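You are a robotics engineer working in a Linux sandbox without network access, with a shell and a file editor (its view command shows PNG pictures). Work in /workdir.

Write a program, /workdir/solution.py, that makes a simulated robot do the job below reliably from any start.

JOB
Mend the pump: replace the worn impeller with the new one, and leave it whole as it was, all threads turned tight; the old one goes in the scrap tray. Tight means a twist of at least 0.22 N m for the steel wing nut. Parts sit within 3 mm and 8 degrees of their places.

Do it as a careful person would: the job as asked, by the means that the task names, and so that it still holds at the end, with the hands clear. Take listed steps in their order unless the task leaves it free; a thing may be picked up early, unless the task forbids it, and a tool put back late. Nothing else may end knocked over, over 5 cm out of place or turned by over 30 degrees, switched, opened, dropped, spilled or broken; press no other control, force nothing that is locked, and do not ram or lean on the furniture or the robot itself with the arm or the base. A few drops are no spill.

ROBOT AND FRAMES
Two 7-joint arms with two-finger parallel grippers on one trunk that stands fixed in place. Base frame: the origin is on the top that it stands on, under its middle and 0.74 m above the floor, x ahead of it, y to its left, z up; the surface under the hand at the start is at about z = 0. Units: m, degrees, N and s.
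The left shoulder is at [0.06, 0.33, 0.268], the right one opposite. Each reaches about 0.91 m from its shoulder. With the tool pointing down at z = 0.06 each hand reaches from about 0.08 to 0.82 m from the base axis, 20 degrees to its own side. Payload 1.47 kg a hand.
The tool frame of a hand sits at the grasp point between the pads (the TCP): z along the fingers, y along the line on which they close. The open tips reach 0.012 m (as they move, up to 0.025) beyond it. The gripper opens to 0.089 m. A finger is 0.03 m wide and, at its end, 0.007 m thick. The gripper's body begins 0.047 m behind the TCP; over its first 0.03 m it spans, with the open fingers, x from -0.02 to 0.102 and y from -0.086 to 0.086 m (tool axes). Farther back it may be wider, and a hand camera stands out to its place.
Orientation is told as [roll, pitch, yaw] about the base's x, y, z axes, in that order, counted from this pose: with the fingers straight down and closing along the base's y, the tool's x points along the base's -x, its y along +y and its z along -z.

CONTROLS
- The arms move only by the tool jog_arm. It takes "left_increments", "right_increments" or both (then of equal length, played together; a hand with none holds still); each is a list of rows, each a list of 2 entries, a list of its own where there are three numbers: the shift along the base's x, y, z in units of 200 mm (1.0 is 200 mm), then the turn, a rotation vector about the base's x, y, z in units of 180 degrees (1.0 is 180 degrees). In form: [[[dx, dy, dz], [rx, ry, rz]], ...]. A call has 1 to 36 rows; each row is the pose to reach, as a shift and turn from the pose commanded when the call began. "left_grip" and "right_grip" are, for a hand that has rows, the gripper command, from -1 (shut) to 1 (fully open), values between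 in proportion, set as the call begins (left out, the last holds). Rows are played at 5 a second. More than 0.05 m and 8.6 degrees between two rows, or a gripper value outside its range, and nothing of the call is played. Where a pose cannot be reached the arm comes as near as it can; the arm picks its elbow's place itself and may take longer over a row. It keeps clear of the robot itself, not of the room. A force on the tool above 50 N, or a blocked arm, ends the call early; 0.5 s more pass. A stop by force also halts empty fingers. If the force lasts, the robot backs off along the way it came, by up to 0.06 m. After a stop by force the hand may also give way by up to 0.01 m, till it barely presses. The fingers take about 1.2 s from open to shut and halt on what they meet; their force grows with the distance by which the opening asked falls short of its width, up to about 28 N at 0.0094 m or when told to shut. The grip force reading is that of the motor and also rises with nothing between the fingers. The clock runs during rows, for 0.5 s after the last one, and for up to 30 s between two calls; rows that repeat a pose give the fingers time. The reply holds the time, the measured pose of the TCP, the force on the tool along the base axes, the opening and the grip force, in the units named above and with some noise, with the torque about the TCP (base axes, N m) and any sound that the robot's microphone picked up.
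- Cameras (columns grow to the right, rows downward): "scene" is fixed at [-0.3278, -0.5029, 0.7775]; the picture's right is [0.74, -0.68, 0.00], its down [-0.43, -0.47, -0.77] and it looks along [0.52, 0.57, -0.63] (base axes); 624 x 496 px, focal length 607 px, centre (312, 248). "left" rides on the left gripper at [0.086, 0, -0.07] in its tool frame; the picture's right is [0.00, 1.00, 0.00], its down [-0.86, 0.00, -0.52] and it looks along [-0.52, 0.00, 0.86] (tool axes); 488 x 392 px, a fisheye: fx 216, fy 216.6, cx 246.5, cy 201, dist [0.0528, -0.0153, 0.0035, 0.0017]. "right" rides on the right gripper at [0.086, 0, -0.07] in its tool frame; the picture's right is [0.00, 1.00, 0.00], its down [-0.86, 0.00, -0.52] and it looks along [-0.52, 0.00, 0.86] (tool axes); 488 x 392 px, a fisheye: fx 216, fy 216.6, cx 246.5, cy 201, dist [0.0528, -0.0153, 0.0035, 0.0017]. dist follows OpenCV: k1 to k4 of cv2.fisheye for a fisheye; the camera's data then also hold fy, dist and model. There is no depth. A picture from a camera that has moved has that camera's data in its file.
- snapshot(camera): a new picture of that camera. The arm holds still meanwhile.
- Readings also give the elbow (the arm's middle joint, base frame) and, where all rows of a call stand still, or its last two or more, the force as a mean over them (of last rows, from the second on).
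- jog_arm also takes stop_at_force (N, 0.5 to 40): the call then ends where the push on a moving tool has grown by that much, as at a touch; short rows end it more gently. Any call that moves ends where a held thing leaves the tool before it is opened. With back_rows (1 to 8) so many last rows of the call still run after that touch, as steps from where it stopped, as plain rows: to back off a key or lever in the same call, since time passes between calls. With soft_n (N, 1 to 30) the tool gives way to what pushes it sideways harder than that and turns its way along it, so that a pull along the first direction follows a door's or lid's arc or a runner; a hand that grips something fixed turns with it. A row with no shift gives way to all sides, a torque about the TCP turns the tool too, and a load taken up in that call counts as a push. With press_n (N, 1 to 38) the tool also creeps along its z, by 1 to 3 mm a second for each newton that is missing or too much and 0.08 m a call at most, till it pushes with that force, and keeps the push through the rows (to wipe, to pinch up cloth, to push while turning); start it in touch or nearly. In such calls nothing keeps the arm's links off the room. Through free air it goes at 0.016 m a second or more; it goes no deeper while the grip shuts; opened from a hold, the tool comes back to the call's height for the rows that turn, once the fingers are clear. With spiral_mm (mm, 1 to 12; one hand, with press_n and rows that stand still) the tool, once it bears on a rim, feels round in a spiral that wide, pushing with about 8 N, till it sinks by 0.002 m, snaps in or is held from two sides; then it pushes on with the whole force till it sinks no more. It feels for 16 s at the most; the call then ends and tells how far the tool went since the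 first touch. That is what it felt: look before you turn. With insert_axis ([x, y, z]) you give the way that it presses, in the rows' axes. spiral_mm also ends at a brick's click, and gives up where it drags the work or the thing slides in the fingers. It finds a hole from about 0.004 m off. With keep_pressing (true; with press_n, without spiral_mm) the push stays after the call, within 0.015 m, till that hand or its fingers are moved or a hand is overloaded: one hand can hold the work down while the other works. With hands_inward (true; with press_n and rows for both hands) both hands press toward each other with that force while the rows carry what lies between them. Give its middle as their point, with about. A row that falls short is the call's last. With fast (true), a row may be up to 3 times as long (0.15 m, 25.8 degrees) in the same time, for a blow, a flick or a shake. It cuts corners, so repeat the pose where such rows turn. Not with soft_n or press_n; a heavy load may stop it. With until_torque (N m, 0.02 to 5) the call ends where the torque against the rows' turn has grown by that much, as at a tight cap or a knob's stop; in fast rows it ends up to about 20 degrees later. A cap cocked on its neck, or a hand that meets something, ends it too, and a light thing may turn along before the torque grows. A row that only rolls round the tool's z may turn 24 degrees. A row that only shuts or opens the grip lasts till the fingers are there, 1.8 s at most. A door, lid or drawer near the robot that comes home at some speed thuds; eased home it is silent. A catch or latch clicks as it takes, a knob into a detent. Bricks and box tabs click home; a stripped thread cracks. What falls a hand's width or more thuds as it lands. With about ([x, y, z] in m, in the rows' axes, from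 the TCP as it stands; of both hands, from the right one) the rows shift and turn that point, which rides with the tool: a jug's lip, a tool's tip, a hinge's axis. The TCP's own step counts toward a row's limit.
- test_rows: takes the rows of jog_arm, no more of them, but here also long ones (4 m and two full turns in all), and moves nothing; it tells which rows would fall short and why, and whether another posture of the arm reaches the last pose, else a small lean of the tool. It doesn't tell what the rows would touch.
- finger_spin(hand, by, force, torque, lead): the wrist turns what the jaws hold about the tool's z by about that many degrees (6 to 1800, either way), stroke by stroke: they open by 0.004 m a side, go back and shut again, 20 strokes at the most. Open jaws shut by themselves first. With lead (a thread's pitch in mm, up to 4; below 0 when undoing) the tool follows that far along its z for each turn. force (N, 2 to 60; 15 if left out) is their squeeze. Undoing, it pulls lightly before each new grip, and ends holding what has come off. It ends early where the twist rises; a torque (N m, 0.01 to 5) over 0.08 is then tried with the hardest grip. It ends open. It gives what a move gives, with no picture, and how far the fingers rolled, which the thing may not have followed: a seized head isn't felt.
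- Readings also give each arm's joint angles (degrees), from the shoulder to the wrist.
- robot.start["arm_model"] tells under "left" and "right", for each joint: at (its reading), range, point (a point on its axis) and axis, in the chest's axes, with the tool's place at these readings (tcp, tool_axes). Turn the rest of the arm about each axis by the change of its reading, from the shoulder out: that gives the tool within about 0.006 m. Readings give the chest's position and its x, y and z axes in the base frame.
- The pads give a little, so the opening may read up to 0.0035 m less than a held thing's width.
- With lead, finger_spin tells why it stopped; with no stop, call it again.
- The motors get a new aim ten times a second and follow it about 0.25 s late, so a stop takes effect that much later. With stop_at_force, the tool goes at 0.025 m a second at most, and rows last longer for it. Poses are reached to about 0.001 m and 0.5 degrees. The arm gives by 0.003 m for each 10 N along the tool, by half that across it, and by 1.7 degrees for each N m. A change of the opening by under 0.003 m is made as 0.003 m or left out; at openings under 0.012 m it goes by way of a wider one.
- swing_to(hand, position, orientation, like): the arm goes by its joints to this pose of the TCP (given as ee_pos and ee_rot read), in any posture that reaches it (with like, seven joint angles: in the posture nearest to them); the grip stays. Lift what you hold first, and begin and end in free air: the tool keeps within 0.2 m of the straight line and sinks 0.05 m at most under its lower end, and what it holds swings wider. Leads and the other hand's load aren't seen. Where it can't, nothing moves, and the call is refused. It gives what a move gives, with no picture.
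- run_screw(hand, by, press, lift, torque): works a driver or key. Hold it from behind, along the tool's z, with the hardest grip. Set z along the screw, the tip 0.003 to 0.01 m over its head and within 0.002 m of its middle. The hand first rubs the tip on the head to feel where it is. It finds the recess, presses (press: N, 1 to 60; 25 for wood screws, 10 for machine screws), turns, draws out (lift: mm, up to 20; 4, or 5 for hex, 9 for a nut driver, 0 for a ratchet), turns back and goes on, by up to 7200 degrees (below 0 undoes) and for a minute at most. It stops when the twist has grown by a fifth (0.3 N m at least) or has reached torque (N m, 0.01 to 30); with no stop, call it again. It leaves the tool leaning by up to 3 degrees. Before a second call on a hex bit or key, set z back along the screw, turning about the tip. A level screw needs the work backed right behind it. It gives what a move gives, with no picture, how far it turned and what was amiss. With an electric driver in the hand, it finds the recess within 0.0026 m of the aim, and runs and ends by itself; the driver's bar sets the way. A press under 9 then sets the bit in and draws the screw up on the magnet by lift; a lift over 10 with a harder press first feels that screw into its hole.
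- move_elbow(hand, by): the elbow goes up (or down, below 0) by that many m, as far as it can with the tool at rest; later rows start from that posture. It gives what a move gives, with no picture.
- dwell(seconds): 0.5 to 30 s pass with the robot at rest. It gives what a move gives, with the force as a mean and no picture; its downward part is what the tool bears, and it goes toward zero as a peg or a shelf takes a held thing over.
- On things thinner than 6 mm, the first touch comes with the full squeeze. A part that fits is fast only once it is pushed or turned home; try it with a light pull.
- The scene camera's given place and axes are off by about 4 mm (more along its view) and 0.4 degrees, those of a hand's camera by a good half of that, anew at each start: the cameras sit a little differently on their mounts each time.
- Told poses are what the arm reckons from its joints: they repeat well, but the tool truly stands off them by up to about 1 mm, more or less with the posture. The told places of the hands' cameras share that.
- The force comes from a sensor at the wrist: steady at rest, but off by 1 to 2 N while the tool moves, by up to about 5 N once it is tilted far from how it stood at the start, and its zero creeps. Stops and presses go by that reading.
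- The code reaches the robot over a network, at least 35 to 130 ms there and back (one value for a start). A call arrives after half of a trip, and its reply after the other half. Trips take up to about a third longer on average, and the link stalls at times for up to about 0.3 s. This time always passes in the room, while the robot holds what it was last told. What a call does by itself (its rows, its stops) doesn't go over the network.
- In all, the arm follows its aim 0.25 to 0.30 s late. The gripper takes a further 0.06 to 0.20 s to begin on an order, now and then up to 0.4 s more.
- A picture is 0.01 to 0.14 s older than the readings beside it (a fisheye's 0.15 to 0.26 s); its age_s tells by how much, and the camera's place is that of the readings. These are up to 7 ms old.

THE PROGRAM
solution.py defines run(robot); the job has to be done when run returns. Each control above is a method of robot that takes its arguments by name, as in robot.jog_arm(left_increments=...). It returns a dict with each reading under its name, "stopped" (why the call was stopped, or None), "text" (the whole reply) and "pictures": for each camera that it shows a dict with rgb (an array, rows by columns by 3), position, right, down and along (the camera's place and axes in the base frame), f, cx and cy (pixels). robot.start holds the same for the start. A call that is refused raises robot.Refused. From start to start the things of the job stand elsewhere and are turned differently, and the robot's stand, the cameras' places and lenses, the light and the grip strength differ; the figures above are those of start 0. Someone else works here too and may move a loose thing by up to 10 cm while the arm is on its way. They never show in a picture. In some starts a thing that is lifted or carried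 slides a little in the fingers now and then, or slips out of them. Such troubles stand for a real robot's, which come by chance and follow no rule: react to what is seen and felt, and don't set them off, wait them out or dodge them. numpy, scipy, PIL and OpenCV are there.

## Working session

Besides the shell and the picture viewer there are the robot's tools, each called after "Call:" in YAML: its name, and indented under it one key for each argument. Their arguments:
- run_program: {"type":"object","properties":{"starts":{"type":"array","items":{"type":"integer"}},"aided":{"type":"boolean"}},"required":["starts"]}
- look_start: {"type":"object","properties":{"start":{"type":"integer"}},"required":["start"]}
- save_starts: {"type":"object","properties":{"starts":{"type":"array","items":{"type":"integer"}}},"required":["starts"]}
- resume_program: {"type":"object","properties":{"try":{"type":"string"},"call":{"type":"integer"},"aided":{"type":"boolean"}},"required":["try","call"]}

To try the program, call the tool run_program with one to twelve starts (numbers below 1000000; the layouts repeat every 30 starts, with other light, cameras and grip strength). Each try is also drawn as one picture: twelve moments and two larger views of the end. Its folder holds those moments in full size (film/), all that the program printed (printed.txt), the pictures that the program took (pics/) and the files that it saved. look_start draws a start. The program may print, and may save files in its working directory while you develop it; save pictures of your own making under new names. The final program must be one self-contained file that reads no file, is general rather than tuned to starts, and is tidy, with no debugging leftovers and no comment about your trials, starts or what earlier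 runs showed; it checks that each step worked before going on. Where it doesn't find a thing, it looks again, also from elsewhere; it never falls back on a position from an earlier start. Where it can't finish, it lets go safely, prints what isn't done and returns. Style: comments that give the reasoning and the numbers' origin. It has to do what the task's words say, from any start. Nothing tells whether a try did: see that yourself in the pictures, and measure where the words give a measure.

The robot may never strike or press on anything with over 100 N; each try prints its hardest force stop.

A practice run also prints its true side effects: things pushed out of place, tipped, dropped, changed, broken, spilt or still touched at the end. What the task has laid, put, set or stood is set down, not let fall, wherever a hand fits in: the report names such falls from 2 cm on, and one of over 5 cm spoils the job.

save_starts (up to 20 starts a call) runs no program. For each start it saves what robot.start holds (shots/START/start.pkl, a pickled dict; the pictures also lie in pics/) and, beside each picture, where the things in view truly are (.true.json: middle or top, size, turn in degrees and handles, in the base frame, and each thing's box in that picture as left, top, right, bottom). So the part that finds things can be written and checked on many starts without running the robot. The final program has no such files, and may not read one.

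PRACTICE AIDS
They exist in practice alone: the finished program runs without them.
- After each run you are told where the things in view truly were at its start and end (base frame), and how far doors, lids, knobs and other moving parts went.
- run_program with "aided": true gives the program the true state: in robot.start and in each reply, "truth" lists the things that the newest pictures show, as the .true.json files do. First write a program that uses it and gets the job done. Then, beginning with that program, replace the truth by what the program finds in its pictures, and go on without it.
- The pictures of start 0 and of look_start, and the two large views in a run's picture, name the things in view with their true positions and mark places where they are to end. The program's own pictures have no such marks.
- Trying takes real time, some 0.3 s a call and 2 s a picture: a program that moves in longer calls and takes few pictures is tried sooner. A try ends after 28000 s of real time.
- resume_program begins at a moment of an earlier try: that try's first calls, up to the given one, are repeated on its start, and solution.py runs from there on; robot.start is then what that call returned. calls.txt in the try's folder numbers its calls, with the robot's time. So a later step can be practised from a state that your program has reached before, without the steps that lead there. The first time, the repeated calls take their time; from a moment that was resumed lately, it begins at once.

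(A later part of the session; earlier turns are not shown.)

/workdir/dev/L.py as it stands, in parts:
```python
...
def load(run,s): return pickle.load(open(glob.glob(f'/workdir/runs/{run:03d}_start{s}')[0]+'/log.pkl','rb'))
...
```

```bash
cd /workdir && cat src/e_job.py src/f_run.py
```

```text
# ---------------------------------------------------------------------------------------- the job

class Job:
    def __init__(self, robot):
        self.robot, self.arm = robot, Arm(robot)
        self.mount = np.zeros(6)
        self.table = self.tray = self.pump = None
        self.studs = 0.0  # the first stud's bearing from the pump's axis
        grey, yellow = View.is_grey, View.is_yellow
        self.nuts = [Part(f'{nth} wing nut', NUT, grey, STRAINER_TOP, STUD_TOP, 0.0285, 0.0145, 0.042, k)
                     for k, nth in enumerate(('first', 'second', 'third'))]
        self.strainer = Part('strainer', STRAINER, grey, 0.139, 0.151, 0.057, 0.030, 0.05)
        self.ring = Part('wear ring', RING, yellow, 0.148, 0.155, 0.028, 0.0564, 0.072)
        self.housing = Part('housing', HOUSING, grey, 0.100, STUD_TOP, 0.065, 0.0496, 0.066)
        self.cap = Part('impeller cap', CAP, yellow, 0.139, 0.147, 0.0275, 0.0178, 0.032)
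        self.worn = Part('worn impeller', IMPELLER, View.is_rusty, 0.112, 0.147, 0.04, 0.0212, 0.036)
        self.new = Part('new impeller', IMPELLER, grey, 0.112, 0.147, 0.04, 0.0212, 0.036, fitted=False)
        self.motor = Part('motor', MOTOR, grey, 0.0)
        self.covers = [self.strainer, self.ring, self.housing, self.cap]
        self.stack = self.covers + [self.worn, self.new, self.motor]

    # -- what is where

    def top(self):
        return next(part for part in self.stack if part.fitted)

    def home(self, part):
        """The place of the part's foot on the pump."""
        xy = self.pump + STUD_CIRCLE * unit(self.studs + 120 * part.stud) if part.is_nut else self.pump
        return point(xy, part.seat + PITCH * part.turns)

    def neighbours(self, part):
        """The other parts that lie about."""
        return [other for other in self.nuts + self.stack if other is not part and not other.fitted]

    def floor(self, part, xy):
        """The height at which the part would lie loose at these places; NaN where it cannot."""
        z = np.where(length(xy - self.tray) < 0.055, TRAY_FLOOR, 0.0)
        z = np.where(sample(self.table.tall, xy) > 0, z, np.nan)
        on_pump = STRAINER_TOP if part.is_nut and self.strainer.fitted else np.nan
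        z = np.where(length(xy - self.pump) < STRAINER.radius, on_pump, z)
        for other in self.neighbours(part) + [nut for nut in self.nuts if nut.fitted]:
            z = np.where(length(xy - other.xy) < 0.7 * other.shape.radius, np.nan, z)
        return z

    # -- getting about

    def travel(self, target, yaw, lean):
        """Up, over and down; the last stretch slowly where the hand has little room."""
        arm, options = self.arm, {}
        top = arm.load.hold if arm.load else FINGER_TIP
        top += self.table.cruise(arm.pos[:2], target[:2]) if self.table else OVER_ALL
        if length(arm.pos[:2] - target[:2]) > 0.02 or abs(yaw - arm.yaw) > 20:
            if arm.pos[2] < top - 0.003:
                arm.back_off(top - arm.pos[2])
            if target[2] < top - 0.003:
                arm.move(backed_off(target, yaw, lean, top - target[2]), yaw, lean)
        if target[2] < min(arm.pos[2], OVER_PUMP) and self.table.hand_room(target[:2], yaw, lean) < 0:
            options['stop_at_force'] = 6
        arm.move(target, yaw, lean, **options)

    def look(self, target, yaw, lean=0.0):
        self.travel(target, yaw, lean)
        return View(self.arm.picture(), self.mount)

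    def look_round(self, near=None):
        """New views for as long as they are asked for: first from over a place, then from afar."""
        poses = [(place, yaw + turn) for turn in (0, 40) for place, yaw in LOOKOUTS]
        if near is not None:
            near = np.array([min(near[0], WALL - 0.11), near[1]])
            z = self.table.cruise(near, near) + 0.04
            poses = [(point(near, z), easy_yaw(near) + turn) for turn in (0, 70, -70)] + poses
        for place, yaw in poses:
            if self.arm.reaches([point(place[:2], 0.33), place], yaw, 0.0):
                yield self.look(place, yaw)

    def hand_pose(self, part, pose):
        """A yaw and lean that give the hand room to hold the part in this pose; None if out of reach."""
        xy, turn_home = pose[:2], self.turn_home(part, pose[3])
        wanted = (easy_yaw(xy) if part.hand_yaw is None else part.hand_yaw) - turn_home / 2
        if part.is_nut:
            # The wings have to lie between the pads, which bring them into line from 35 degrees off.
            wanted = easy_yaw(xy) + wrap(pose[3] - easy_yaw(xy), 180)
            yaws = [wanted + turn + half for turn in (0, -15, 15, -35, 35) for half in (0, -180, 180)
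                    if abs(wanted + half - easy_yaw(xy)) < MOST_TWIST - 15]
        else:
            yaws = [wanted + turn for turn in (0, -20, 20, -40, 40, -60, 60, -90, 90)
                    if abs(wanted + turn + turn_home - easy_yaw(self.pump)) < MOST_TWIST]
        options = [(yaw, lean) for lean in (0, 12, 20) for yaw in yaws
                   if lean >= part.lean and abs(yaw - easy_yaw(xy)) < MOST_TWIST]

        def want_of_room(option):
            fingers = xy + np.outer([-1, 1], (part.opening / 2 + 0.004) * unit(option[0] + 90))
            gaps = [length(fingers - other.xy).min() - other.shape.radius - 0.012
                    for other in self.neighbours(part)]
            # A leaning finger dips at one corner; only the impellers' high hubs leave room for that.
            dip = 0 if part.shape is IMPELLER else option[1] / 400
            return dip - min(0, self.table.hand_room(xy, *option), *gaps)

        for yaw, lean in sorted(options, key=want_of_room):
            target = pose[:3] + UP * part.hold
            way = [backed_off(target, yaw, lean, rise) for rise in (OVER_PUMP, 0.1, 0)]
            if self.arm.reaches(way, yaw, lean):
                return yaw, lean
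        return None

    # -- finding things

    def calibrate(self, xy):
        """Find how the camera really sits from five views of the strainer; None if it isn't there.

        As the hand turns about its own axis, a camera that is off sees the strainer wander, and the
        two heights tell a shift of the camera from a tilt.
        """
        views, seen = [], []
        for z, turn in ((0.33, 90), (0.27, 90), (0.27, 0), (0.27, -90), (0.33, -90)):
            view = self.look(point(xy, z), easy_yaw(xy) + turn)
            pose, score = view.centre(STRAINER, np.r_[xy, self.strainer.seat, 0], 0.018, depth=0.014)
            if not view.confirms(self.strainer, pose, score):
                return None
            views.append(view)
            seen.append(view.axes @ (pose[:3] - view.eye))

        def misfit(unknown):
            """In units of the likely error: the mount's as described, 0.3 mm across the line of sight."""
            errors = [unknown[2:5] / 0.0025, unknown[5:] / 0.004]
            for view, place in zip(views, seen):
                view.aim(unknown[2:])
                error = view.axes @ (point(unknown[:2], self.strainer.seat) - view.eye) - place
                errors.append((error - 0.7 * place * (error @ place) / (place @ place)) / 0.0003)
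            return np.concatenate(errors)

        solved = least_squares(misfit, np.r_[xy, self.mount], x_scale=0.001).x
        self.pump, self.mount = solved[:2], solved[2:]
        return views

    def survey(self):
        """Find the pump, the tray and the new impeller, and make a plan of the table."""
        views = [self.look(*lookout) for lookout in LOOKOUTS]

        def find(name, seen_in):
            for view in chain(views[::-1], self.look_round()):
                view.aim(self.mount)
                found = seen_in(view)
                if found is not None:
                    return found
            raise Trouble(f'the {name} is not to be seen')

        def best_place(part, height, least, view):
            found = view.sightings(part, lambda xy: height)
            return found[0][0][:2] if found and found[0][1] > least else None

        def pump_in(view):
            # The camera's mount isn't known yet, which about halves the score.
            xy = best_place(self.strainer, self.strainer.seat, FOUND / 2, view)
            return None if xy is None else self.calibrate(xy)

        close = find('pump', pump_in)
        for view in views + close:
            view.aim(self.mount)
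        self.find_studs(close[2], self.pump)
        for part in self.nuts + self.stack:
            part.xy = self.home(part)[:2]
        self.tray = find('scrap tray', View.tray)
        # The leaflets show impellers too, so more than the usual score is asked for.
        self.new.xy = find(self.new.name, partial(best_place, self.new, 0.0, 1.25 * FOUND))
        self.table = Table(views + close[::2], self.pump, [(self.tray, 0.1), (self.new.xy, 0.055)])

    def find_studs(self, view, xy):
        """Set the pump's place and bearing by its studs, or their nuts, and its top part at xy."""
        edges = []
        for nut in self.nuts:
            centre = STUD_CIRCLE * unit(self.studs + 120 * nut.stud)
            edges.append(placed(NUT.rims, (*centre, self.home(nut)[2], 0))[0] if nut.fitted
                         else stud(centre, xy + centre - view.eye[:2]))
        edges, step = np.vstack(edges), view.step_at(point(xy, STUD_TOP))
        turns = lattice((*xy, 0, 0), (0, 0, 0, 0.25), (0, 0, 0, 240))
        pose, _ = view.polish(edges, view.best(edges, turns), np.array([step, step, 0, 0.7]))
        self.pump, self.studs = (xy + pose[:2]) / 2, self.studs + pose[3]

    def sits_on_pump(self, part, yaw=None, lean=0.0):
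        """Look for the part in its place on the pump, from up to three sides, and note how it sits."""
        easy = easy_yaw(self.home(part))
        sides = ((easy if yaw is None else yaw, lean, 0.008), (easy + 60, 0, 0.02), (easy - 60, 0, 0.11))
        home = self.home(part)
        self.arm.open(part.opening)
        for yaw, lean, span in sides:
            view = self.look(point(home[:2], 0.26), yaw, lean)
            # The studs hide the holes that tell the yaw of the strainer and the housing.
            fit = view.centre if part in (self.strainer, self.housing) else view.fit
            pose, score = fit(part.shape, np.r_[home, 0], 0.006 if part.is_nut else span)
            if view.confirms(part, pose, score):
                part.xy, part.foot, part.yaw = pose[:2], pose[2], pose[3]
                if not part.is_nut:
                    self.find_studs(view, part.xy)
                if part is self.strainer:
                    part.yaw = self.studs
                elif part is self.housing:
                    thirds = lattice((*pose[:3], self.studs), (0, 0, 0, 120), (0, 0, 0, 1))
                    part.yaw = view.best(OUTLET, thirds)[3]
                if part.home_yaw is None:
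                    part.home_yaw = part.yaw - self.studs
                return True
        return False

    def find_on_pump(self, part, yaw=None, lean=0.0):
        if not self.sits_on_pump(part, yaw, lean):
            raise Trouble(f'the {part.name} is not to be seen on the pump')

    def places_to_try(self, part):
        """Where a loose part was last, and then whatever looks like it, there and farther off."""
        last = np.r_[part.xy, self.floor(part, part.xy), part.yaw]
        if np.isfinite(last[2]):
            yield last
        for view in self.look_round(part.xy):
            for pose, score in view.sightings(part, partial(self.floor, part)):
                # Print on a box or the robot's screws can pass for a small part from afar.
                cluttered = pose[2] == 0 and sample(self.table.bare, pose[:2]) <= 0
                if score > FOUND * (1.5 if cluttered and part.shape.radius < 0.02 else 1):
                    yield pose

    def find_loose(self, part):
        """Find a part that lies about, and end just over it with the hand turned to take it."""
        self.arm.open(part.opening)
        for guess in self.places_to_try(part):
            for _ in range(3):
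                hand = self.hand_pose(part, guess)
                if not hand:
                    break
                # From this height the whole part shows between the fingers.
                rise = 0.05 + part.shape.radius
                view = self.look(backed_off(guess[:3] + UP * part.hold, *hand, rise), *hand)
                found, score = view.fit(part.shape, guess, 0.02)
                if not view.confirms(part, found, score):
                    break
                turned = part.shape.period and abs(wrap(found[3] - guess[3], part.shape.period)) > 25
                if length(found[:2] - guess[:2]) < 0.01 and not turned:
                    part.xy, part.foot, part.yaw = found[:2], found[2], found[3]
                    return
                guess = found
        raise Trouble(f'the {part.name} is not to be found')

    def turn_home(self, part, yaw):
        """The least turn that brings a part from this yaw to how it sat on the pump."""
        if part.is_nut or part is self.worn or not part.shape.period:
            return 0.0
        home_yaw = (self.worn if part is self.new else part).home_yaw
        return wrap(self.studs + home_yaw - yaw, part.shape.period)

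    def find_tray(self):
        above = self.look(point(self.tray, 0.28), self.worn.hand_yaw, self.worn.lean)
        for view in chain([above], self.look_round(self.tray)):
            found = view.tray()
            if found is not None:
                self.tray = found
                return
        raise Trouble('the scrap tray is not to be seen')

    def plan_spots(self, parts):
        """Choose where each of these parts is to lie, the largest first, and the hand's yaw for it."""
        def room_for(part):
            return max(part.shape.radius, part.opening / 2 + 0.02)

        taken = [(other.xy, other) for other in self.neighbours(None) if other not in parts]
        # Here the arm reaches straight down with ease, 0.24 to 0.66 from its shoulder.
        cells = GRID[::2, ::2].reshape(-1, 2)
        cells = cells[(cells[:, 0] > 0.21) & (abs(length(cells - SHOULDER) - 0.45) < 0.21)]
        middle = np.array([(easy_yaw(cell) + easy_yaw(self.pump)) / 2 for cell in cells])
        for part in sorted(parts, key=lambda part: -part.shape.radius):
            spare = sample(self.table.bare, cells) - room_for(part)
            for xy, other in taken:
                apart = max(room_for(part) + other.shape.radius, room_for(other) + part.shape.radius)
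                spare = np.minimum(spare, length(cells - xy) - apart)
            options = []
            for turn in (0, -30, 30, -60, 60):
                margin = np.minimum(spare, self.table.hand_room(cells, middle + turn, 0))
                # A margin of 0.008 comes first, then one of 0.02, then a short way. At 0.26 from
                # the pump the hand can still take a part that someone moves 0.1 toward it.
                cost = (abs(length(cells - self.pump) - 0.26) + 0.0003 * abs(turn)
                        - 8 * np.minimum(margin, 0.02) - 100 * np.minimum(margin - 0.008, 0))
                best = cost.argmin()
                options.append((cost[best], margin[best], cells[best], middle[best] + turn))
            _, margin, part.spot, part.hand_yaw = min(options, key=lambda option: option[0])
            if margin < -0.005:
                raise Trouble(f'there is no room to lay the {part.name} down')
            taken.append((part.spot, part))

    # -- handling parts

    def grasp(self, part, yaw):
        arm, target = self.arm, point(part.xy, part.foot + part.hold)
        arm.open(part.opening)
        self.travel(backed_off(target, yaw, arm.lean, 0.045), yaw, arm.lean)
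        if arm.feel(target - arm.pos, 5, step=0.005):
            raise Trouble(f'the fingers met something on their way to the {part.name}')
        arm.settle(target, yaw)
        arm.grip(part)

    def let_go(self, part):
        self.arm.open(part.opening)
        self.arm.back_off(0.045)

    def lift_off(self, part):
        """Draw the held part off its studs or shaft; the cap pops off with about half this pull."""
        z = part.clear + part.hold + 0.008
        if self.arm.pos[2] < z and self.arm.feel_to(z, 20, step=0.005):
            self.let_go(part)
            raise Trouble(f'the {part.name} sticks')
        part.fitted = False

    def pick_up(self, part):
        if not part.fitted:
            self.find_loose(part)
            self.grasp(part, self.arm.yaw + (self.wings_off(part) if part.is_nut else 0))
        elif part.is_nut:
            self.unscrew(part)
            self.lift_off(part)
        else:
            self.find_on_pump(part, part.hand_yaw, part.lean)
            self.grasp(part, self.arm.yaw)
            self.lift_off(part)

    def wings_off(self, nut):
        """The turn from the hand to the nut's wings, unless the hand stands off them for room."""
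        off = wrap(nut.yaw - self.arm.yaw, 180)
        return off * (self.table.hand_room(nut.xy, self.arm.yaw + off, self.arm.lean) >= 0)

    def set_down(self, part, xy, floor):
        """Lower the part till it bears, and only then let go."""
        arm, z, before = self.arm, floor + part.hold, self.arm.yaw
        self.travel(point(xy, z + 0.065), part.hand_yaw, part.lean)
        if arm.feel_to(z + 0.012, 4, step=0.006) and arm.pos[2] > z + 0.016:
            self.table.mark(xy)
            part.spot = None
            raise Trouble(f'something lies where the {part.name} was to go')
        arm.feel_to(z - 0.005, 2.5, step=0.002)
        part.foot, part.yaw = floor, part.yaw + arm.yaw - before
        self.let_go(part)

    def sink(self, part, rest, within):
        """Lower the held part till its foot is at rest; where it bears on a rim, feel for the hole."""
        arm, z = self.arm, rest + part.hold
        for tries_left in (2, 1, 0):
            arm.feel_to(z - 0.004, 4, step=0.003)
            if arm.pos[2] < z + within:
                return True
            if tries_left:
                arm.spiral()
        return False

    def click_home(self):
        """Push the cap on, 3 N more at a time. It takes about 11 N; at 21 it slides in the fingers."""
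        arm, idle, depth = self.arm, self.arm.push, 0.0
        while not arm.snapped and arm.push < idle + 17 and depth < 0.01:
            arm.nudge(-0.001)
            depth += 0.001
        arm.nudge(max(depth - 0.001, 0))
        return arm.snapped

    # -- the wing nuts

    def turn(self, nut, degrees, step=23.0, torque=1.0):
        """Turn the held nut, following its thread; true if it resisted with that torque."""
        arm, before = self.arm, self.arm.yaw
        resisted = arm.roll(degrees, PITCH * degrees / 360, step, until_torque=torque)
        nut.turns += (arm.yaw - before) / 360
        # Under load the wings lag some 9 degrees behind the pads.
        nut.foot, nut.yaw = self.home(nut)[2], arm.yaw - 9 * np.sign(degrees) * resisted
        return resisted

    def stroke(self, nut, sense, most=360, step=23.0, torque=1.0):
        """Take the nut afresh and turn it as far as the wrist goes with ease; sense 1 undoes it."""
        arm, middle = self.arm, easy_yaw(nut.xy)
        start = middle - 35 * sense
        start += wrap(nut.yaw - start, 180)
        target = point(nut.xy, nut.foot + nut.hold)
        if length(arm.pos - target) > 0.01:
            self.grasp(nut, start)
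        else:
            arm.open(nut.opening)
            arm.roll(start - arm.yaw)
            arm.settle(target, within=0.0008)
            arm.grip(nut)
        return self.turn(nut, sense * min(most, abs(middle + 90 * sense - start)), step, torque)

    def is_fast(self):
        """Try the held nut with a light pull."""
        z = self.arm.pos[2]
        fast = self.arm.feel(UP * 0.003, 3, step=0.0015)
        if fast:
            self.arm.nudge(z - self.arm.pos[2])
        return fast

    def unscrew(self, nut):
        self.find_on_pump(nut)
        while nut.turns < THREAD_TURNS + 3:
            if self.stroke(nut, 1):
                raise Trouble(f'the {nut.name} will not turn')
            if nut.turns > THREAD_TURNS - 1.5 and not self.is_fast():
                nut.turns = THREAD_TURNS
                return
        raise Trouble(f'the {nut.name} does not come off')

    def screw_on(self, nut):
        """Start the thread with a light push, and run the nut down to a turn above its seat."""
        nut.turns = THREAD_TURNS
        self.sink(nut, self.home(nut)[2], 0.001)
        self.arm.nudge(-0.0005)
        # A free nut takes next to no torque; 0.15 N m means that it is cocked.
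        if self.turn(nut, -220, torque=0.15) or not self.is_fast():
            return False
        nut.fitted = True
        while nut.turns > 1.05 and not self.stroke(nut, -1, 360 * (nut.turns - 1), torque=0.15):
            pass
        return True

    # -- the steps

    def lay_aside(self, part):
        self.plan_spots([other for other in self.nuts + self.covers if other.fitted or other is part])
        self.pick_up(part)
        self.set_down(part, part.spot, 0.0)
        self.find_loose(part)

    def is_scrapped(self, part):
        self.find_tray()
        self.find_loose(part)
        return length(part.xy - self.tray) < 0.035

    def scrap(self, part):
        if not part.fitted and self.is_scrapped(part):
            return
        hand = self.hand_pose(part, np.r_[self.tray, TRAY_FLOOR, 0])
        if not hand:
            raise Trouble('the scrap tray is out of reach')
        part.hand_yaw, part.lean = hand
        self.pick_up(part)
        self.find_tray()
        self.set_down(part, self.tray, TRAY_FLOOR)
        if not self.is_scrapped(part):
            raise Trouble(f'the {part.name} does not lie in the tray')

    def put_on(self, part):
        arm, loose = self.arm, not part.fitted
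        self.pick_up(part)
        if loose:
            part.spot, part.hand_yaw = part.xy, arm.yaw
        xy, turn = self.home(part)[:2], self.turn_home(part, part.yaw)
        # A nut starts with the wrist wound back, so that its first stroke is a long one.
        yaw = easy_yaw(xy) + 110 if part.is_nut else arm.yaw + turn
        above = point(xy, part.clear + part.hold + 0.008)
        self.travel(above, yaw, part.lean)
        arm.settle(above, yaw)
        part.yaw += turn
        arm.snapped = False
        if part.is_nut:
            seated = self.screw_on(part)
        else:
            seated = self.sink(part, part.seat, 0.0025) and (part is not self.cap or self.click_home())
        if not seated:
            raise Trouble(f'the {part.name} does not go on')
        part.fitted = True
        self.let_go(part)
        self.find_on_pump(part)
        if abs(self.turn_home(part, part.yaw)) > 8:
            raise Trouble(f'the {part.name} sits turned')

    def tighten(self, nut, torque, step):
        """Short rows end the turn gently, as the stop comes 0.25 s late."""
        self.find_on_pump(nut)
        for _ in range(10):
            if self.stroke(nut, -1, 36 * step - 1, step, torque):
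                self.let_go(nut)
                return
        raise Trouble(f'the {nut.name} does not get tight')

    def steps(self):
        """The job as a list of what to do, the step that does it, and the part that it is done to."""
        yield 'find the pump, the tray and the new impeller', lambda _: self.survey(), None
        for part in self.nuts + self.covers:
            yield f'take off the {part.name}', self.lay_aside, part
        yield 'put the worn impeller in the tray', self.scrap, self.worn
        yield 'see that the shaft is bare', lambda _: self.find_on_pump(self.motor), None
        for part in [self.new] + self.covers[::-1] + self.nuts:
            yield f'put on the {part.name}', self.put_on, part
        # In rounds, so that the gasket is drawn down evenly. Each nut eases the others, so the last
        # round is made twice.
        for torque, step in ((0.1, 8), (0.25, 5), (TIGHT, 4), (TIGHT, 4)):
            tighten = partial(self.tighten, torque=torque, step=step)
            for nut in self.nuts:
                yield f'tighten the {nut.name} to {torque} N m', tighten, nut
        yield 'see that the worn impeller is still in the tray', self.scrap, self.worn

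    # -- when something goes wrong

    def free_hand(self):
        """Lay down what the hand holds, unless it is fast on the pump, and come clear."""
        arm, part = self.arm, self.arm.load
        if part is None:
            arm.open(arm.opening)
            arm.back_off(max(OVER_PUMP + FINGER_TIP - arm.pos[2], 0))
        elif part.is_nut and self.is_fast():
            self.let_go(part)
        else:
            if length(part.xy - self.pump) < 0.08:
                self.lift_off(part)
            if part.spot is None:
                self.plan_spots([part])
            self.set_down(part, part.spot, 0.0)

    def take_stock(self, part):
        """See whether the part is on the pump after all, and where the pump is now."""
        part.fitted = length(part.xy - self.pump) < 0.12 and self.sits_on_pump(part)
        if part.is_nut or not part.fitted:
            self.find_on_pump(self.top())

    def persist(self, step, part):
        """Try a step till it works; true if it did."""
        for attempt in range(TRIES):
            try:
                if attempt:
                    self.free_hand()
                    if part:
                        self.take_stock(part)
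                step(part)
                return True
            except (Trouble, self.robot.Refused) as trouble:
                print(f'Trouble: {trouble}')
        return False

    def withdraw(self):
        """Leave the hand empty and clear; a load that can't be put away is set down where it is."""
        arm, failures = self.arm, (Trouble, self.robot.Refused)
        with suppress(*failures):
            self.free_hand()
        with suppress(*failures):
            if arm.load:
                arm.feel_to(arm.load.hold - 0.005, 3, step=0.004)
                self.let_go(arm.load)
        with suppress(*failures):
            self.travel(*LOOKOUTS[0], 0.0)

    def clear_left_arm(self):
        """The left hand waits out to its own side, at its height, clear of the right one's work."""
        shift = np.array([0.3, 0.5, 0.38]) - self.robot.start['left_ee_pos']
        steps = int(length(shift) / 0.04) + 1
        rows = [(shift * (i + 1) / steps, np.zeros(3)) for i in range(steps)]
        self.robot.jog_arm(left_increments=increments(rows))

    def mend(self):
        self.clear_left_arm()
        left = list(self.steps())
        while left and self.persist(*left[0][1:]):
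            left.pop(0)
        self.withdraw()
        print('Not done: ' + '; '.join(step[0] for step in left) if left else 'The pump is mended.')


def run(robot):
    Job(robot).mend()
```

```bash
cd /workdir && cat dev/build.sh dev/harness.py dev/wrap.py dev/sub.py dev/D.py dev/L.py; ls; ls dev
```

```text
cd /workdir; cat src/[a-e]_*.py > dev/prog.py
if [ "$1" = final ]; then cat src/[a-f]_*.py > solution.py; else cat src/[a-e]_*.py dev/harness.py dev/wrap.py > solution.py; fi
python -m py_compile solution.py && wc -l solution.py
import pickle, time, traceback
class Logged:
    def __init__(s, robot):
        s._r = robot; s.start = robot.start; s.Refused = robot.Refused; s.log = []; s.tag = ''; s.t0 = time.time()
        s.truth = robot.start.get('truth'); s.time = 0
    def note(s, *a):
        print('%d/%.0fs/%.0f' % (len(s.log), s.time, time.time() - s.t0), *a, flush=True)
    def save(s):
        pickle.dump(s.log, open('log.pkl', 'wb'))
    def __getattr__(s, name):
        def call(**k):
            o = getattr(s._r, name)(**k)
            e = {a: b for a, b in o.items() if a not in ('pictures', 'text') and not a.startswith(('left', 'chest'))}
            e['text'] = [l for l in o['text'].split('\n') if not l.startswith(('left_', 'right_', 'time', 'chest', 'left joints allow', 'right joints allow', 'stops so far'))]
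            e['call'] = name; e['tag'] = s.tag
            e['args'] = {a: (b if 'increments' not in a else (len(b), b[-1])) for a, b in k.items()}
            if name == 'snapshot':
                p = dict(o['pictures'][k['camera']]); p['rgb'] = cv2.imencode('.png', p['rgb'])[1]; e['pic'] = p
            if o.get('truth') is not None:
                s.truth = o['truth']; e['truth'] = [t for t in o['truth'] if 'mailer' not in t['name']]
            s.time = o.get('time', s.time)
            s.log.append(e)
            return o
        return call
def run(robot):
    L = Logged(robot); J = Job(L); lines = []
    import builtins
    def say(*a):
        lines.append('%d/%.0fs ' % (len(L.log), L.time) + ' '.join(map(str, a)))
    def pr(*a):
        say(*a); builtins.print(lines[-1][:110], flush=True)
    globals()['print'] = pr
    old = View.confirms
    def confirms(v, part, pose, score):
        ok = old(v, part, pose, score)
        for e in L.log[::-1]:
            if 'pic' in e:
                e.setdefault('fits', []).append((part.name, pose.copy(), float(score), bool(ok))); e['mount'] = J.mount.copy(); break
        say('  see', part.name, np.round(pose, 4).tolist(), round(float(score), 2), ok)
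        return ok
    View.confirms = confirms
    steps = list(J.steps()); oldp = J.persist; it = iter(steps)
    def persist(step, part):
        L.tag = next(it)[0]; say(L.tag, None if J.pump is None else np.round(J.pump, 4).tolist(), round(J.studs, 2))
        r = oldp(step, part)
        open('steps.txt', 'w').write('\n'.join(lines))
        return r
    J.persist = persist
    try:
        J.mend()
    except Exception:
        pr(traceback.format_exc()[-600:]); builtins.print(traceback.format_exc()[-500:])
    open('steps.txt', 'w').write('\n'.join(lines)); L.save()
def sub(f,pairs):
    s=open('/workdir/'+f).read()
    for a,b in pairs:
        assert s.count(a)==1,(f,s.count(a),a)
        s=s.replace(a,b)
    open('/workdir/'+f,'w').write(s)
"""dataset access"""
import sys,os; sys.path[:0]=['/workdir/dev']
from L import *
import v1
from v0 import View as V0
def u_(a): return np.array([np.cos(np.radians(a)),np.sin(np.radians(a))])
TN={'wing nut':'steel wing nut','strainer':'pump strainer','housing':'pump housing'}
def true(e,name):
    out=[]
    for t in e.get('truth') or []:
        if t['name']==TN.get(name,name) and 'centre' in t:
            xy=np.array(t['centre'][:2]); f=t['foot_top_z'][0]
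            if name=='housing': xy=xy-0.0085*(u_(t['yaw'])+u_(t['yaw']+90)); f-=0.003
            out.append((xy,f,t['yaw'],t['tilt']))
    return out
def build(run):
    D={}
    for d in sorted(glob.glob(f'/workdir/runs/{run:03d}_start*')):
        s=int(d.split('start')[1]); L=load(run,s); S=[]
        for i,e in enumerate(L):
            if 'pic' in e and e['args']['camera']=='right':
                e=dict(e); e['i']=i; e['read']={k:v for k,v in L[i-1].items() if k.startswith('right')}; e['s']=s; S.append(e)
        C=[e for e in S if e['tag']=='calib']
        x,_=v1.calib([V0(pic(e)) for e in C],true(C[0],'strainer')[0][0])
        for e in S: e['mount']=x[2:8]; e['off']=x[:2]-true(C[0],'strainer')[0][0]
        D[s]=S
    pickle.dump(D,open(f'/workdir/dev/data{run}.pkl','wb'))
def data(run): return pickle.load(open(f'/workdir/dev/data{run}.pkl','rb'))
if __name__=='__main__': build(int(sys.argv[1]))
import pickle,cv2,numpy as np,glob,sys
def load(run,s): return pickle.load(open(glob.glob(f'/workdir/runs/{run:03d}_start{s}')[0]+'/log.pkl','rb'))
def pic(e):
    p=dict(e['pic']); p['rgb']=cv2.imdecode(p['rgb'],1); return p
def tr(e,name): return [t for t in e.get('truth') or [] if name in t['name'] and 'centre' in t]
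def show(L,a,b,name=None):
    for i in range(a,min(b,len(L))):
        e=L[i]
        if 'right_ee_pos' not in e: print(i,e['call'],e['tag']); continue
        A=e['args']; r=A.get('right_increments'); o={k[:5]:v for k,v in A.items() if 'incr' not in k}
        t=sorted(tr(e,name),key=lambda t:np.hypot(*(np.array(t['centre'][:2])-e['right_ee_pos'][:2])))[:1] if name else []
        print(i,e['time'],(r[0],np.round(np.array(r[1][0])*200,1).tolist(),round(r[1][1][2]*180,1)) if r else e['call'],o or '',e['right_ee_pos'],e['right_ee_rot'][2],'F',e['right_wrist_force'],'w',e['right_grip_width'],[x.split('):')[-1][:28] for x in e['text']] or '',*[(x['centre'][:2],x['foot_top_z'][0],x['yaw'],x['tilt']) for x in t])
if __name__=='__main__':
    a=sys.argv; show(load(int(a[1]),int(a[2])),int(a[3]),int(a[4]),a[5] if len(a)>5 else None)
__pycache__
dev
mont.py
old
pics
runs
shots
solution.py
src
start0
summ.py
D.py
L.py
aided.py
base.py
build.sh
cr.py
data19.pkl
e1.py
e10.py
e11.py
e12.py
e13.py
e14.py
e2.py
e3.py
e4.py
e5.py
e6.py
e7.py
e8.py
e9.py
ev.py
g1.py
g2.py
geo.py
harness.py
lay.py
m19.pkl
mock.py
mock2.py
mounts.pkl
mv.py
ov.py
pp.py
prog.py
s1.py
s10.py
s11.py
s12.py
s13.py
s14.py
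s15.py
s16.py
s2.py
s3.py
s4.py
s5.py
s6.py
s7.py
s8.py
s9.py
sub.py
t1.py
t10.py
t11.py
t2.py
t3.py
t4.py
t5.py
t6.py
t7.py
t8.py
t9.py
v0.py
v1.py
view.py
wrap.py
x1.py
x2.py
```

```bash
cd /workdir && cat dev/mock2.py dev/s16.py dev/g2.py dev/cr.py dev/pp.py dev/ov.py dev/mv.py
```

```text
from D import *
import prog as P
from prog import *
import sys, traceback
D=data(19); MM=pickle.load(open('/workdir/dev/m19.pkl','rb'))
st=pickle.load(open('/workdir/shots/0/start.pkl','rb'))
RealView=P.View
class M:
    class Refused(Exception): pass
    def __init__(s,C,new,tray,seed,pslip,pmove):
        s.rng=np.random.default_rng(seed); s.pslip=pslip; s.pmove=pmove
        s.start=st; s.p=np.array(st['right_ee_pos']); s.yaw=0; s.R=Rotation.identity(); s.w=0.089; s.n=0; s.held=None; s.t=0; s.C=C; s.tray=tray; s.calls=0; s.ev=[]
        s.T=[dict(name=n,shape=sh,xy=np.array(xy,float),z=z,yaw=y,hold=h,w=w,seat=z) for n,sh,xy,z,y,h,w in [('nut',NUT,C+0.062*unit(120*k),0.167,s.rng.uniform(0,180),0.0285,0.0145) for k in range(3)]+[('strainer',STRAINER,C,0.139,0,0.057,0.03),('wear ring',RING,C,0.148,0,0.028,0.0564),('housing',HOUSING,C,0.1,0,0.065,0.0496),('impeller cap',CAP,C,0.139,0,0.0275,0.018),('worn impeller',IMPELLER,C,0.112,10,0.04,0.0212),('new impeller',IMPELLER,new,0,33,0.04,0.0212),('motor',MOTOR,C,0,0,9,0)]]
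    def out(s,stop=None,text=''):
        j7=easy_yaw(s.p)-s.yaw; assert abs(j7)<165 or s.t<12,j7
        s.calls+=1
        return dict(right_ee_pos=s.p.tolist(),right_ee_rot=s.R.as_euler('xyz',degrees=True).tolist(),right_grip_width=s.w,right_wrist_force=[0,0,0],stopped=stop,text=text,time=s.t,**{'right_joint angles':[0]*6+[j7]})
    def free(s,t,xy,r):
        for _ in range(200):
            q=xy+r*s.rng.uniform(0.3,1)*unit(s.rng.uniform(0,360))
            if sample(s.table.bare,q)>t['shape'].radius and all(length(q-o['xy'])>o['shape'].radius+t['shape'].radius for o in s.T if o is not t): return q
            r*=1.01
        return xy if length(xy-s.C)>0.16 else s.C+np.array([0.03,0.24])
    def jog_arm(s,right_increments=None,right_grip=None,**k):
        if not right_increments: return s.out()
        r=np.array(right_increments); assert len(r)<=36; s.t+=0.5+len(r)*0.2; stop=None; text=''
        d=np.diff(np.r_[np.zeros((1,2,3)),r],axis=0); assert (length(d[:,0])*0.2<0.05).all(); assert (length(d[:,1])*180<(24 if abs(d[:,1,:2]).max()==0 else 8.6)).all()
        if right_grip is not None:
            s.t+=1
            if right_grip==-1:
                t=min(s.T,key=lambda t:length(point(t['xy'],t['z']+t['hold'])-s.p))
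                if length(point(t['xy'],t['z']+t['hold'])-s.p)<0.005:
                    s.held=t; s.w=t['w']
                    if t['name']=='nut':
                        off=wrap(s.yaw-t['yaw'],180); assert abs(off)<40,off; t['yaw']+=off
                else: s.w=0; s.ev.append('miss')
            else: s.held=None; s.w=(right_grip+1)/2*0.089
        sh,tu=r[-1,0]*0.2,r[-1,1]*180; h=s.held
        if h:
            on=length(h['xy']-s.C)<0.07
            if 'nut' in h['name'] and on and h['z']<0.1729:
                if 'stop_at_force' in k and sh[2]>0: stop='f'; sh*=0
                if 'until_torque' in k and h['z']+sh[2]<0.167: stop='t'; f=(0.167-h['z'])/sh[2]; sh*=f; tu*=f
            if 'stop_at_force' in k and sh[2]<0:
                rest=(0.173 if 'nut' in h['name'] else 0.112 if 'ler' == h['name'][-3:] else h['seat']) if on else 0.004*(length(h['xy']-s.tray)<0.05)
                if h['z']+sh[2]<rest: sh[2]=rest-h['z']; stop='f'
            if 'cap' in h['name'] and on and h['z']<0.138: text='snap'
            h['xy']=h['xy']+sh[:2]; h['z']+=sh[2]; h['yaw']+=tu[2]
            if length(sh)>0.04 and s.rng.random()<s.pslip:
                h['xy']=s.free(h,h['xy'],0.04); h['z']=0; h['yaw']+=s.rng.uniform(-40,40); s.held=None; s.w=0; text='the held thing left the tool'; stop='left'; s.ev.append('slip '+h['name'])
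        elif length(sh)>0.04 and s.rng.random()<s.pmove:
            t=min(s.T,key=lambda t:length(t['xy']-(s.p+sh)[:2]))
            if t['z']<0.002 and t['name']!='motor': t['xy']=s.free(t,t['xy'],0.1); t['yaw']+=s.rng.uniform(-60,60); s.ev.append('move '+t['name'])
        s.p=s.p+sh; s.R=Rotation.from_rotvec(tu,degrees=True)*s.R; s.yaw+=tu[2]
        return s.out(stop,text)
    def dwell(s,seconds): s.t+=seconds; return s.out()
    def test_rows(s,**k): return dict(text='every row is in reach')
    def snapshot(s,camera):
        s.n+=1; o=s.out(); o['pictures']={camera:s}; return o
class Fake:
    def __init__(s,w,m): s.w=w; s.eye=w.p-point(0.086*unit(w.yaw),-0.07)
    def step_at(s,p): return 0.0005
    def centre(s,shape,guess,span,depth=0):
        for t in s.w.T:
            if t['shape'] is shape and abs(t['xy']-guess[:2]).max()<span and abs(t['z']-guess[2])<0.005: return np.r_[t['xy'],guess[2],guess[3]],1.2
        return guess,0.3
    def fit(s,shape,guess,span):
        for t in s.w.T:
            if t['shape'] is shape and abs(t['xy']-guess[:2]).max()<span and abs(t['z']-guess[2])<0.005: return np.r_[t['xy'],guess[2],guess[3]+wrap(t['yaw']-guess[3],shape.period or 1)],1.2
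        return guess,0.3
    def confirms(s,part,pose,score):
        t=min((t for t in s.w.T if t['shape'] is part.shape),key=lambda t:length(t['xy']-pose[:2]))
        return score>FOUND and t['name'] in part.name
    def best(s,e,poses): return poses[np.argmin(abs(poses[:,3]))]
    def polish(s,e,pose,steps): return pose,1
    def tray(s): return s.w.tray
    def sightings(s,part,floor):
        return [(np.r_[t['xy'],floor(t['xy']),t['yaw']],1.3) for t in s.w.T if t['name'] in part.name and length(t['xy']-s.eye[:2])<0.28 and np.isfinite(floor(t['xy']))]
tabs={}
for seed in range(int(sys.argv[1]),int(sys.argv[2])):
    k=list(D)[seed%12]; S=D[k]
    C=true(S[4],'strainer')[0][0]; tray=true(S[2],'scrap tray')[0][0]; new=true(S[2],'new impeller')[0][0]
    if k not in tabs: tabs[k]=Table([RealView(pic(S[i]),MM[k]) for i in(0,1,2,3,4,6,8)],C,[(tray,0.1),(new,0.055)])
    import copy
    w=M(C,new,tray,seed,float(sys.argv[3]),float(sys.argv[4])); w.table=tabs[k]
    P.View=Fake; Fake.is_grey=Fake.is_yellow=Fake.is_rusty=None
    J=Job(w)
    def survey():
        J.look(*LOOKOUTS[0]); J.pump=C; J.tray=tray; J.table=copy.deepcopy(tabs[k])
        for part in J.nuts+J.stack: part.xy=J.home(part)[:2]
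        J.new.xy=new
    J.survey=survey
    out=[]; P.print=lambda x:out.append(x[:150])
    try: J.mend()
    except Exception: out.append(traceback.format_exc()[-200:])
    if 'mended' not in out[-1]: print(seed,k,w.calls,w.n,round(w.t),w.ev[-6:],out[-6:])
from cr import *
np.set_printoptions(precision=2,suppress=True,linewidth=200)
R={}
seat=dict(strainer=(STRAINER,0.139),housing=(HOUSING,0.1),motor=(MOTOR,0))
for s in (1,2,3,15,17,18,21,23,24,25,27,29):
    L=load(20,s); rows=[]
    for i,e in enumerate(L):
        if i<33 or 'fits' not in e: continue
        name,pose,score,ok=e['fits'][0]
        if not ok or 'nut' in name or (pose[2]<0.05 and name!='motor'): continue
        nuts=[t for t in true(e,'wing nut') if t[1]>0.16]
        if nuts: continue
        m=true(e,'pump motor'); 
        if not m: m=true(e,'strainer') if name=='strainer' else []
        if not m: continue
        v=view(e); xy=pose[:2]
        st=np.vstack([stud(c,xy+c-v.eye[:2]) for c in 0.062*unit(120*np.arange(3))])
        step=v.step_at(point(xy,STUD_TOP)); steps=np.array([step,step,0,0.7])
        p0=v.best(st,lattice((*xy,0,0),(0,0,0,0.25),(0,0,0,240)))
        a,_=v.polish(st,p0,steps); a[:2]=(a[:2]+xy)/2
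        ks={'strainer':['strainer'],'wear ring':['housing','motor'],'housing':['housing','motor']}.get(name,['motor'])
        ed=np.vstack([st]+[placed(seat[k][0].rims,(0,0,seat[k][1],0))[0] for k in ks])
        b,_=v.polish(ed,v.best(ed,lattice(p0,steps,(5,5,0,6))),steps)
        ed=np.vstack([st,placed(MOTOR.rims,(0,0,0,0))[0]]) if name!='strainer' else ed
        c,_=v.polish(ed,v.best(ed,lattice(p0,steps,(5,5,0,6))),steps)
        t=np.r_[m[0][0],m[0][2]+90]
        rows.append((name,[np.r_[(p[:2]-t[:2])*1e3,p[3]-t[2]] for p in (a,b,c,np.r_[xy,0,t[2]])],s,i))
    base=np.median([r[1][0] for r in rows if r[0] in('impeller cap','new impeller','worn impeller','motor')] or [r[1][0] for r in rows],0)*[1,1,0]
    for r in rows: R.setdefault(r[0],[]).append(np.array(r[1])-base)
for k,v in R.items():
    v=np.array(v); print(k,len(v))
    for j,n in enumerate(('old','new','motor','part')): print('   ',n,'mean',v[:,j].mean(0),'sd',v[:,j].std(0),'max',abs(v[:,j]).max(0))
from D import *
for run in (19,20):
  for d in sorted(glob.glob(f'/workdir/runs/{run:03d}_start*')):
    s=int(d.split('start')[1]); L=load(run,s); o=[]; last=None
    for i,e in enumerate(L):
        g=tr(e,'gasket'); h=true(e,'housing')
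        if g and h:
            off=np.linalg.norm(np.array(g[0]['centre'][:2])-h[0][0]); dz=h[0][1]-g[0]['foot_top_z'][0]
            st=('att' if off<0.003 and abs(dz)<0.003 else 'sep',h[0][1]>0.115 )
            if st[0]!=last and (st[0]=='sep' or st[1]): o.append((i,st[0],round(h[0][1],3),round(off,3),g[0]['foot_top_z'][0])); last=st[0]
    print(run,s,o)
from D import *
from prog import *
import ov
def view(e): return View(pic(e),e.get('mount',np.zeros(6)))
def crop(v,c,half,size=300,gam=0.75,edges=None,label=''):
    g=c+np.stack(np.meshgrid(np.linspace(half,-half,size),np.linspace(half,-half,size),indexing='ij'),-1)@np.array([[1,0,0],[0,1,0]])
    im=v.read(v.picture['rgb'].astype(np.float32),v.pixels(g)); im=(255*(np.clip(im,0,255)/255)**gam).astype(np.uint8).copy()
    if edges is not None:
        p=edges[:,:3]; q=v.eye+(p-v.eye)*((c[2]-v.eye[2])/(p[:,2:]-v.eye[2]))
        for x,y,_ in q:
            i,j=int((c[0]+half-x)/2/half*size),int((c[1]+half-y)/2/half*size)
            if 0<=i<size-1 and 0<=j<size-1: im[i:i+2,j:j+2]=[0,255,0]
    cv2.putText(im,label,(3,14),0,0.45,(255,255,0),1); return im
from L import *
import ov
def get(run,s,i):
    L=load(run,s)
    while 'pic' not in L[i]: i+=1
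    return i,L[i]
if __name__=='__main__':
    ims=[]; k=float(sys.argv[1]); cols=int(sys.argv[2])
    for a in sys.argv[3:]:
        run,s,i=map(int,a.split(':')); i,e=get(run,s,i); im=pic(e)['rgb']
        im=(255*(im/255)**0.75).astype(np.uint8)
        im=cv2.resize(im,None,fx=k,fy=k,interpolation=cv2.INTER_CUBIC); cv2.putText(im,f'{s}:{i} {e["tag"]}',(5,18),0,0.6,(255,255,0),1); ims.append(im)
    ov.sheet(ims,cols)
import sys; sys.path.insert(0,'dev')
from v1 import *
def crop(v,c,z,half,rims=(),size=480,gam=0.7,label=''):
    res=2*half/size
    im=v.plane(c,half,z,res)[:size,:size]
    im=(255*(np.clip(np.nan_to_num(im),0,255)/255)**gam).astype(np.uint8).copy()
    for rim in rims:
        zz,r=rim[:2]; o=np.array(rim[2:] or (0,0))
        n=max(12,int(r/res/1.5)); p=np.c_[np.array(c[:2])+o+r*unit(np.arange(n)*2*np.pi/n),np.full(n,zz)]
        q=v.eye+(p-v.eye)*((z-v.eye[2])/(zz-v.eye[2]))
        for x,y,_ in q:
            i,j=int(round((c[0]+half-x)/res)),int(round((c[1]+half-y)/res))
            if 0<=i<size-1 and 0<=j<size-1: im[i:i+2,j:j+2]=[0,255,0]
    cv2.putText(im,label,(3,14),0,0.45,(255,255,0),1)
    return im
def sheet(ims,cols,out='a'):
    while len(ims)%cols: ims.append(0*ims[0])
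    cv2.imwrite(f'/workdir/pics/{out}.png',np.vstack([np.hstack(ims[i:i+cols]) for i in range(0,len(ims),cols)])[:,:,::-1])
if __name__=='__main__':
    M=pickle.load(open('dev/mounts.pkl','rb'))[0]
    def V(r,n): return View(snap(glob.glob(f'runs/{r}_start0/snap_{n:02d}_*')[0])['pic'],M)
    C=[0.1744,0.0506]
    st=[(0.175,0.003,*(0.062*unit(a))) for a in np.radians([0,120,240])]
    ims=[crop(V('008',20),C,0.14,0.1,[(0.162,0.0285),(0.162,0.015),(0.139,0.053),(0.1,0.074)]+st),
     crop(V('009',4),C,0.14,0.1,[(0.155,0.025),(0.155,0.02),(0.139,0.053),(0.1,0.074)]+st),
     crop(V('009',9),C,0.12,0.1,[(0.151,0.009),(0.114,0.038),(0.106,0.046),(0.1,0.074)]+st),
     crop(V('010',13),C,0.11,0.1,[(0.147,0.004),(0.112,0.012),(0.106,0.046),(0.1,0.074)]+st),
     crop(V('012',8),C,0.12,0.06,[(0.147,0.004),(0.138,0.011),(0.114,0.038),(0.106,0.046),(0.1,0.074)]+st),
     crop(V('009',8),[0.401,-0.411],0.04,0.11,[(0.055,0.025),(0.055,0.02),(0.039,0.053),(0.003,0.056)]),
     crop(V('008',19),[0.519,-0.32],0.028,0.1,[(0.028,0.073),(0.05,0.015)],gam=0.5),
     crop(V('009',3),[0.409,-0.235],0.014,0.05,[(0.014,0.0285),(0.014,0.015)]),
     crop(V('008',15),[0.33,-0.32],0.012,0.05,[(0.012,0.0075,0,-0.022),(0.012,0.0075,0,0.03)])]
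    sheet(ims,3)
from D import *
import re
run=int(sys.argv[1])
for d in sorted(glob.glob(f'/workdir/runs/{run:03d}_start*')):
    s=int(d.split('start')[1]); L=load(run,s); last={}
    if len(sys.argv)>2 and str(s) not in sys.argv[2:]: continue
    for i,e in enumerate(L):
        cur={}
        for t in e.get('truth') or []:
            if 'centre' in t and 'top' not in t.get('kind',''): cur.setdefault(t['name'],[]).append(t)
        for n,ts in cur.items():
            if n in last and 'right_ee_pos' in e:
                for t in ts:
                    c=np.array(t['centre']); p=min(last[n],key=lambda u:np.linalg.norm(c-u['centre'])); dd=np.linalg.norm(c-p['centre'])
                    lim=0.0025 if 'motor' in n else 0.008
                    if dd>lim and len(ts)<=len(last[n]) and (np.linalg.norm(c[:2]-e['right_ee_pos'][:2])>0.025 or 'motor' in n or e['right_ee_pos'][2]-c[2]>0.06) and not('gasket' in n):
                        print(s,i,e['tag'],'|',n,p['centre'],'->',t['centre'],round(t['yaw']-p['yaw']),t['tilt'],'hand',np.round(e['right_ee_pos'],2))
            last[n]=ts if len(ts)>=len(last.get(n,[])) else last[n]
```

```bash
cd /workdir/dev && python g2.py && cat > el.py <<'E'
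from D import *
import sys
run=int(sys.argv[1])
for d in sorted(glob.glob(f'/workdir/runs/{run:03d}_start*')):
    s=int(d.split('start')[1]); L=load(run,s); R=[]
    for i,e in enumerate(L):
        if 'right_elbow' in e:
            p=np.array(e['right_ee_pos'][:2])-[0.06,-0.33]; el=np.array(e['right_elbow'])-[0.06,-0.33,0]
            u=p/np.linalg.norm(p); R.append((i,el[1]*u[0]-el[0]*u[1],el[2],np.linalg.norm(p)))
    R=np.array(R)[15:]; k=abs(R[:,1]).argmax()
    print(s,'aside pct',np.round(np.percentile(R[:,1],[0,10,50,90,100]),2),'z',np.round(np.percentile(R[:,2],[0,10,50]),2),'worst',np.round(R[k],2))
E
python el.py 20
```

```text
19 11 [(322, 'att', 0.182, np.float64(0.001), 0.182)]
19 12 [(325, 'att', 0.182, np.float64(0.001), 0.182)]
19 13 [(323, 'att', 0.184, np.float64(0.001), 0.184)]
19 14 [(323, 'att', 0.182, np.float64(0.001), 0.182)]
19 16 [(330, 'att', 0.183, np.float64(0.001), 0.183)]
19 19 [(324, 'att', 0.183, np.float64(0.001), 0.183)]
19 20 [(347, 'att', 0.184, np.float64(0.001), 0.184)]
19 22 [(331, 'att', 0.183, np.float64(0.001), 0.183)]
19 26 [(335, 'att', 0.185, np.float64(0.001), 0.185)]
19 28 [(319, 'att', 0.183, np.float64(0.001), 0.183)]
19 7 []
19 9 [(321, 'att', 0.182, np.float64(0.001), 0.182)]
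20 1 [(380, 'att', 0.182, np.float64(0.001), 0.182)]
20 15 [(327, 'att', 0.184, np.float64(0.001), 0.184)]
20 17 [(318, 'att', 0.182, np.float64(0.002), 0.182), (321, 'sep', 0.065, np.float64(0.011), 0.0)]
20 18 [(320, 'att', 0.183, np.float64(0.001), 0.183), (445, 'sep', 0.0, np.float64(0.009), 0.0)]
20 2 [(325, 'att', 0.183, np.float64(0.001), 0.183)]
20 21 [(325, 'att', 0.183, np.float64(0.001), 0.183)]
20 23 [(321, 'att', 0.184, np.float64(0.001), 0.184)]
20 24 [(323, 'att', 0.183, np.float64(0.001), 0.183)]
20 25 [(318, 'att', 0.182, np.float64(0.001), 0.182)]
20 27 [(314, 'att', 0.183, np.float64(0.001), 0.183), (540, 'sep', 0.245, np.float64(0.001), 0.0)]
20 29 [(318, 'sep', 0.183, np.float64(0.002), 0.1)]
20 3 [(326, 'att', 0.184, np.float64(0.001), 0.184)]
1 aside pct [-0.13 -0.04  0.02  0.07  0.11] z [0.4  0.43 0.56] worst [ 2.08e+02 -1.30e-01  4.50e-01  1.90e-01]
15 aside pct [-0.07  0.    0.02  0.12  0.2 ] z [0.4  0.49 0.56] worst [2.08e+02 2.00e-01 4.80e-01 3.40e-01]
17 aside pct [-0.28 -0.21 -0.01  0.06  0.2 ] z [0.32 0.47 0.56] worst [ 6.22e+02 -2.80e-01  3.60e-01  2.90e-01]
18 aside pct [-0.08 -0.01  0.02  0.16  0.22] z [0.39 0.43 0.55] worst [200.     0.22   0.47   0.34]
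2 aside pct [-0.29 -0.22 -0.04  0.07  0.23] z [0.15 0.45 0.55] worst [ 5.86e+02 -2.90e-01  3.50e-01  3.20e-01]
21 aside pct [-0.29 -0.16 -0.01  0.1   0.21] z [0.22 0.48 0.54] worst [ 4.25e+02 -2.90e-01  3.10e-01  3.10e-01]
23 aside pct [-0.29 -0.19 -0.02  0.07  0.21] z [0.24 0.47 0.55] worst [ 4.17e+02 -2.90e-01  3.20e-01  2.40e-01]
24 aside pct [-0.3  -0.28 -0.17 -0.07  0.1 ] z [0.22 0.34 0.49] worst [ 5.99e+02 -3.00e-01  2.50e-01  3.00e-01]
25 aside pct [-0.28 -0.22  0.02  0.07  0.2 ] z [0.15 0.41 0.55] worst [ 5.18e+02 -2.80e-01  3.60e-01  2.40e-01]
27 aside pct [-0.23 -0.08  0.02  0.09  0.18] z [0.36 0.42 0.55] worst [ 4.0e+02 -2.3e-01  3.8e-01  1.9e-01]
29 aside pct [-0.09 -0.05  0.03  0.09  0.19] z [0.32 0.42 0.56] worst [1.99e+02 1.90e-01 5.00e-01 3.40e-01]
3 aside pct [-0.29 -0.23 -0.04  0.12  0.25] z [0.23 0.43 0.54] worst [ 5.94e+02 -2.90e-01  3.40e-01  3.10e-01]
```

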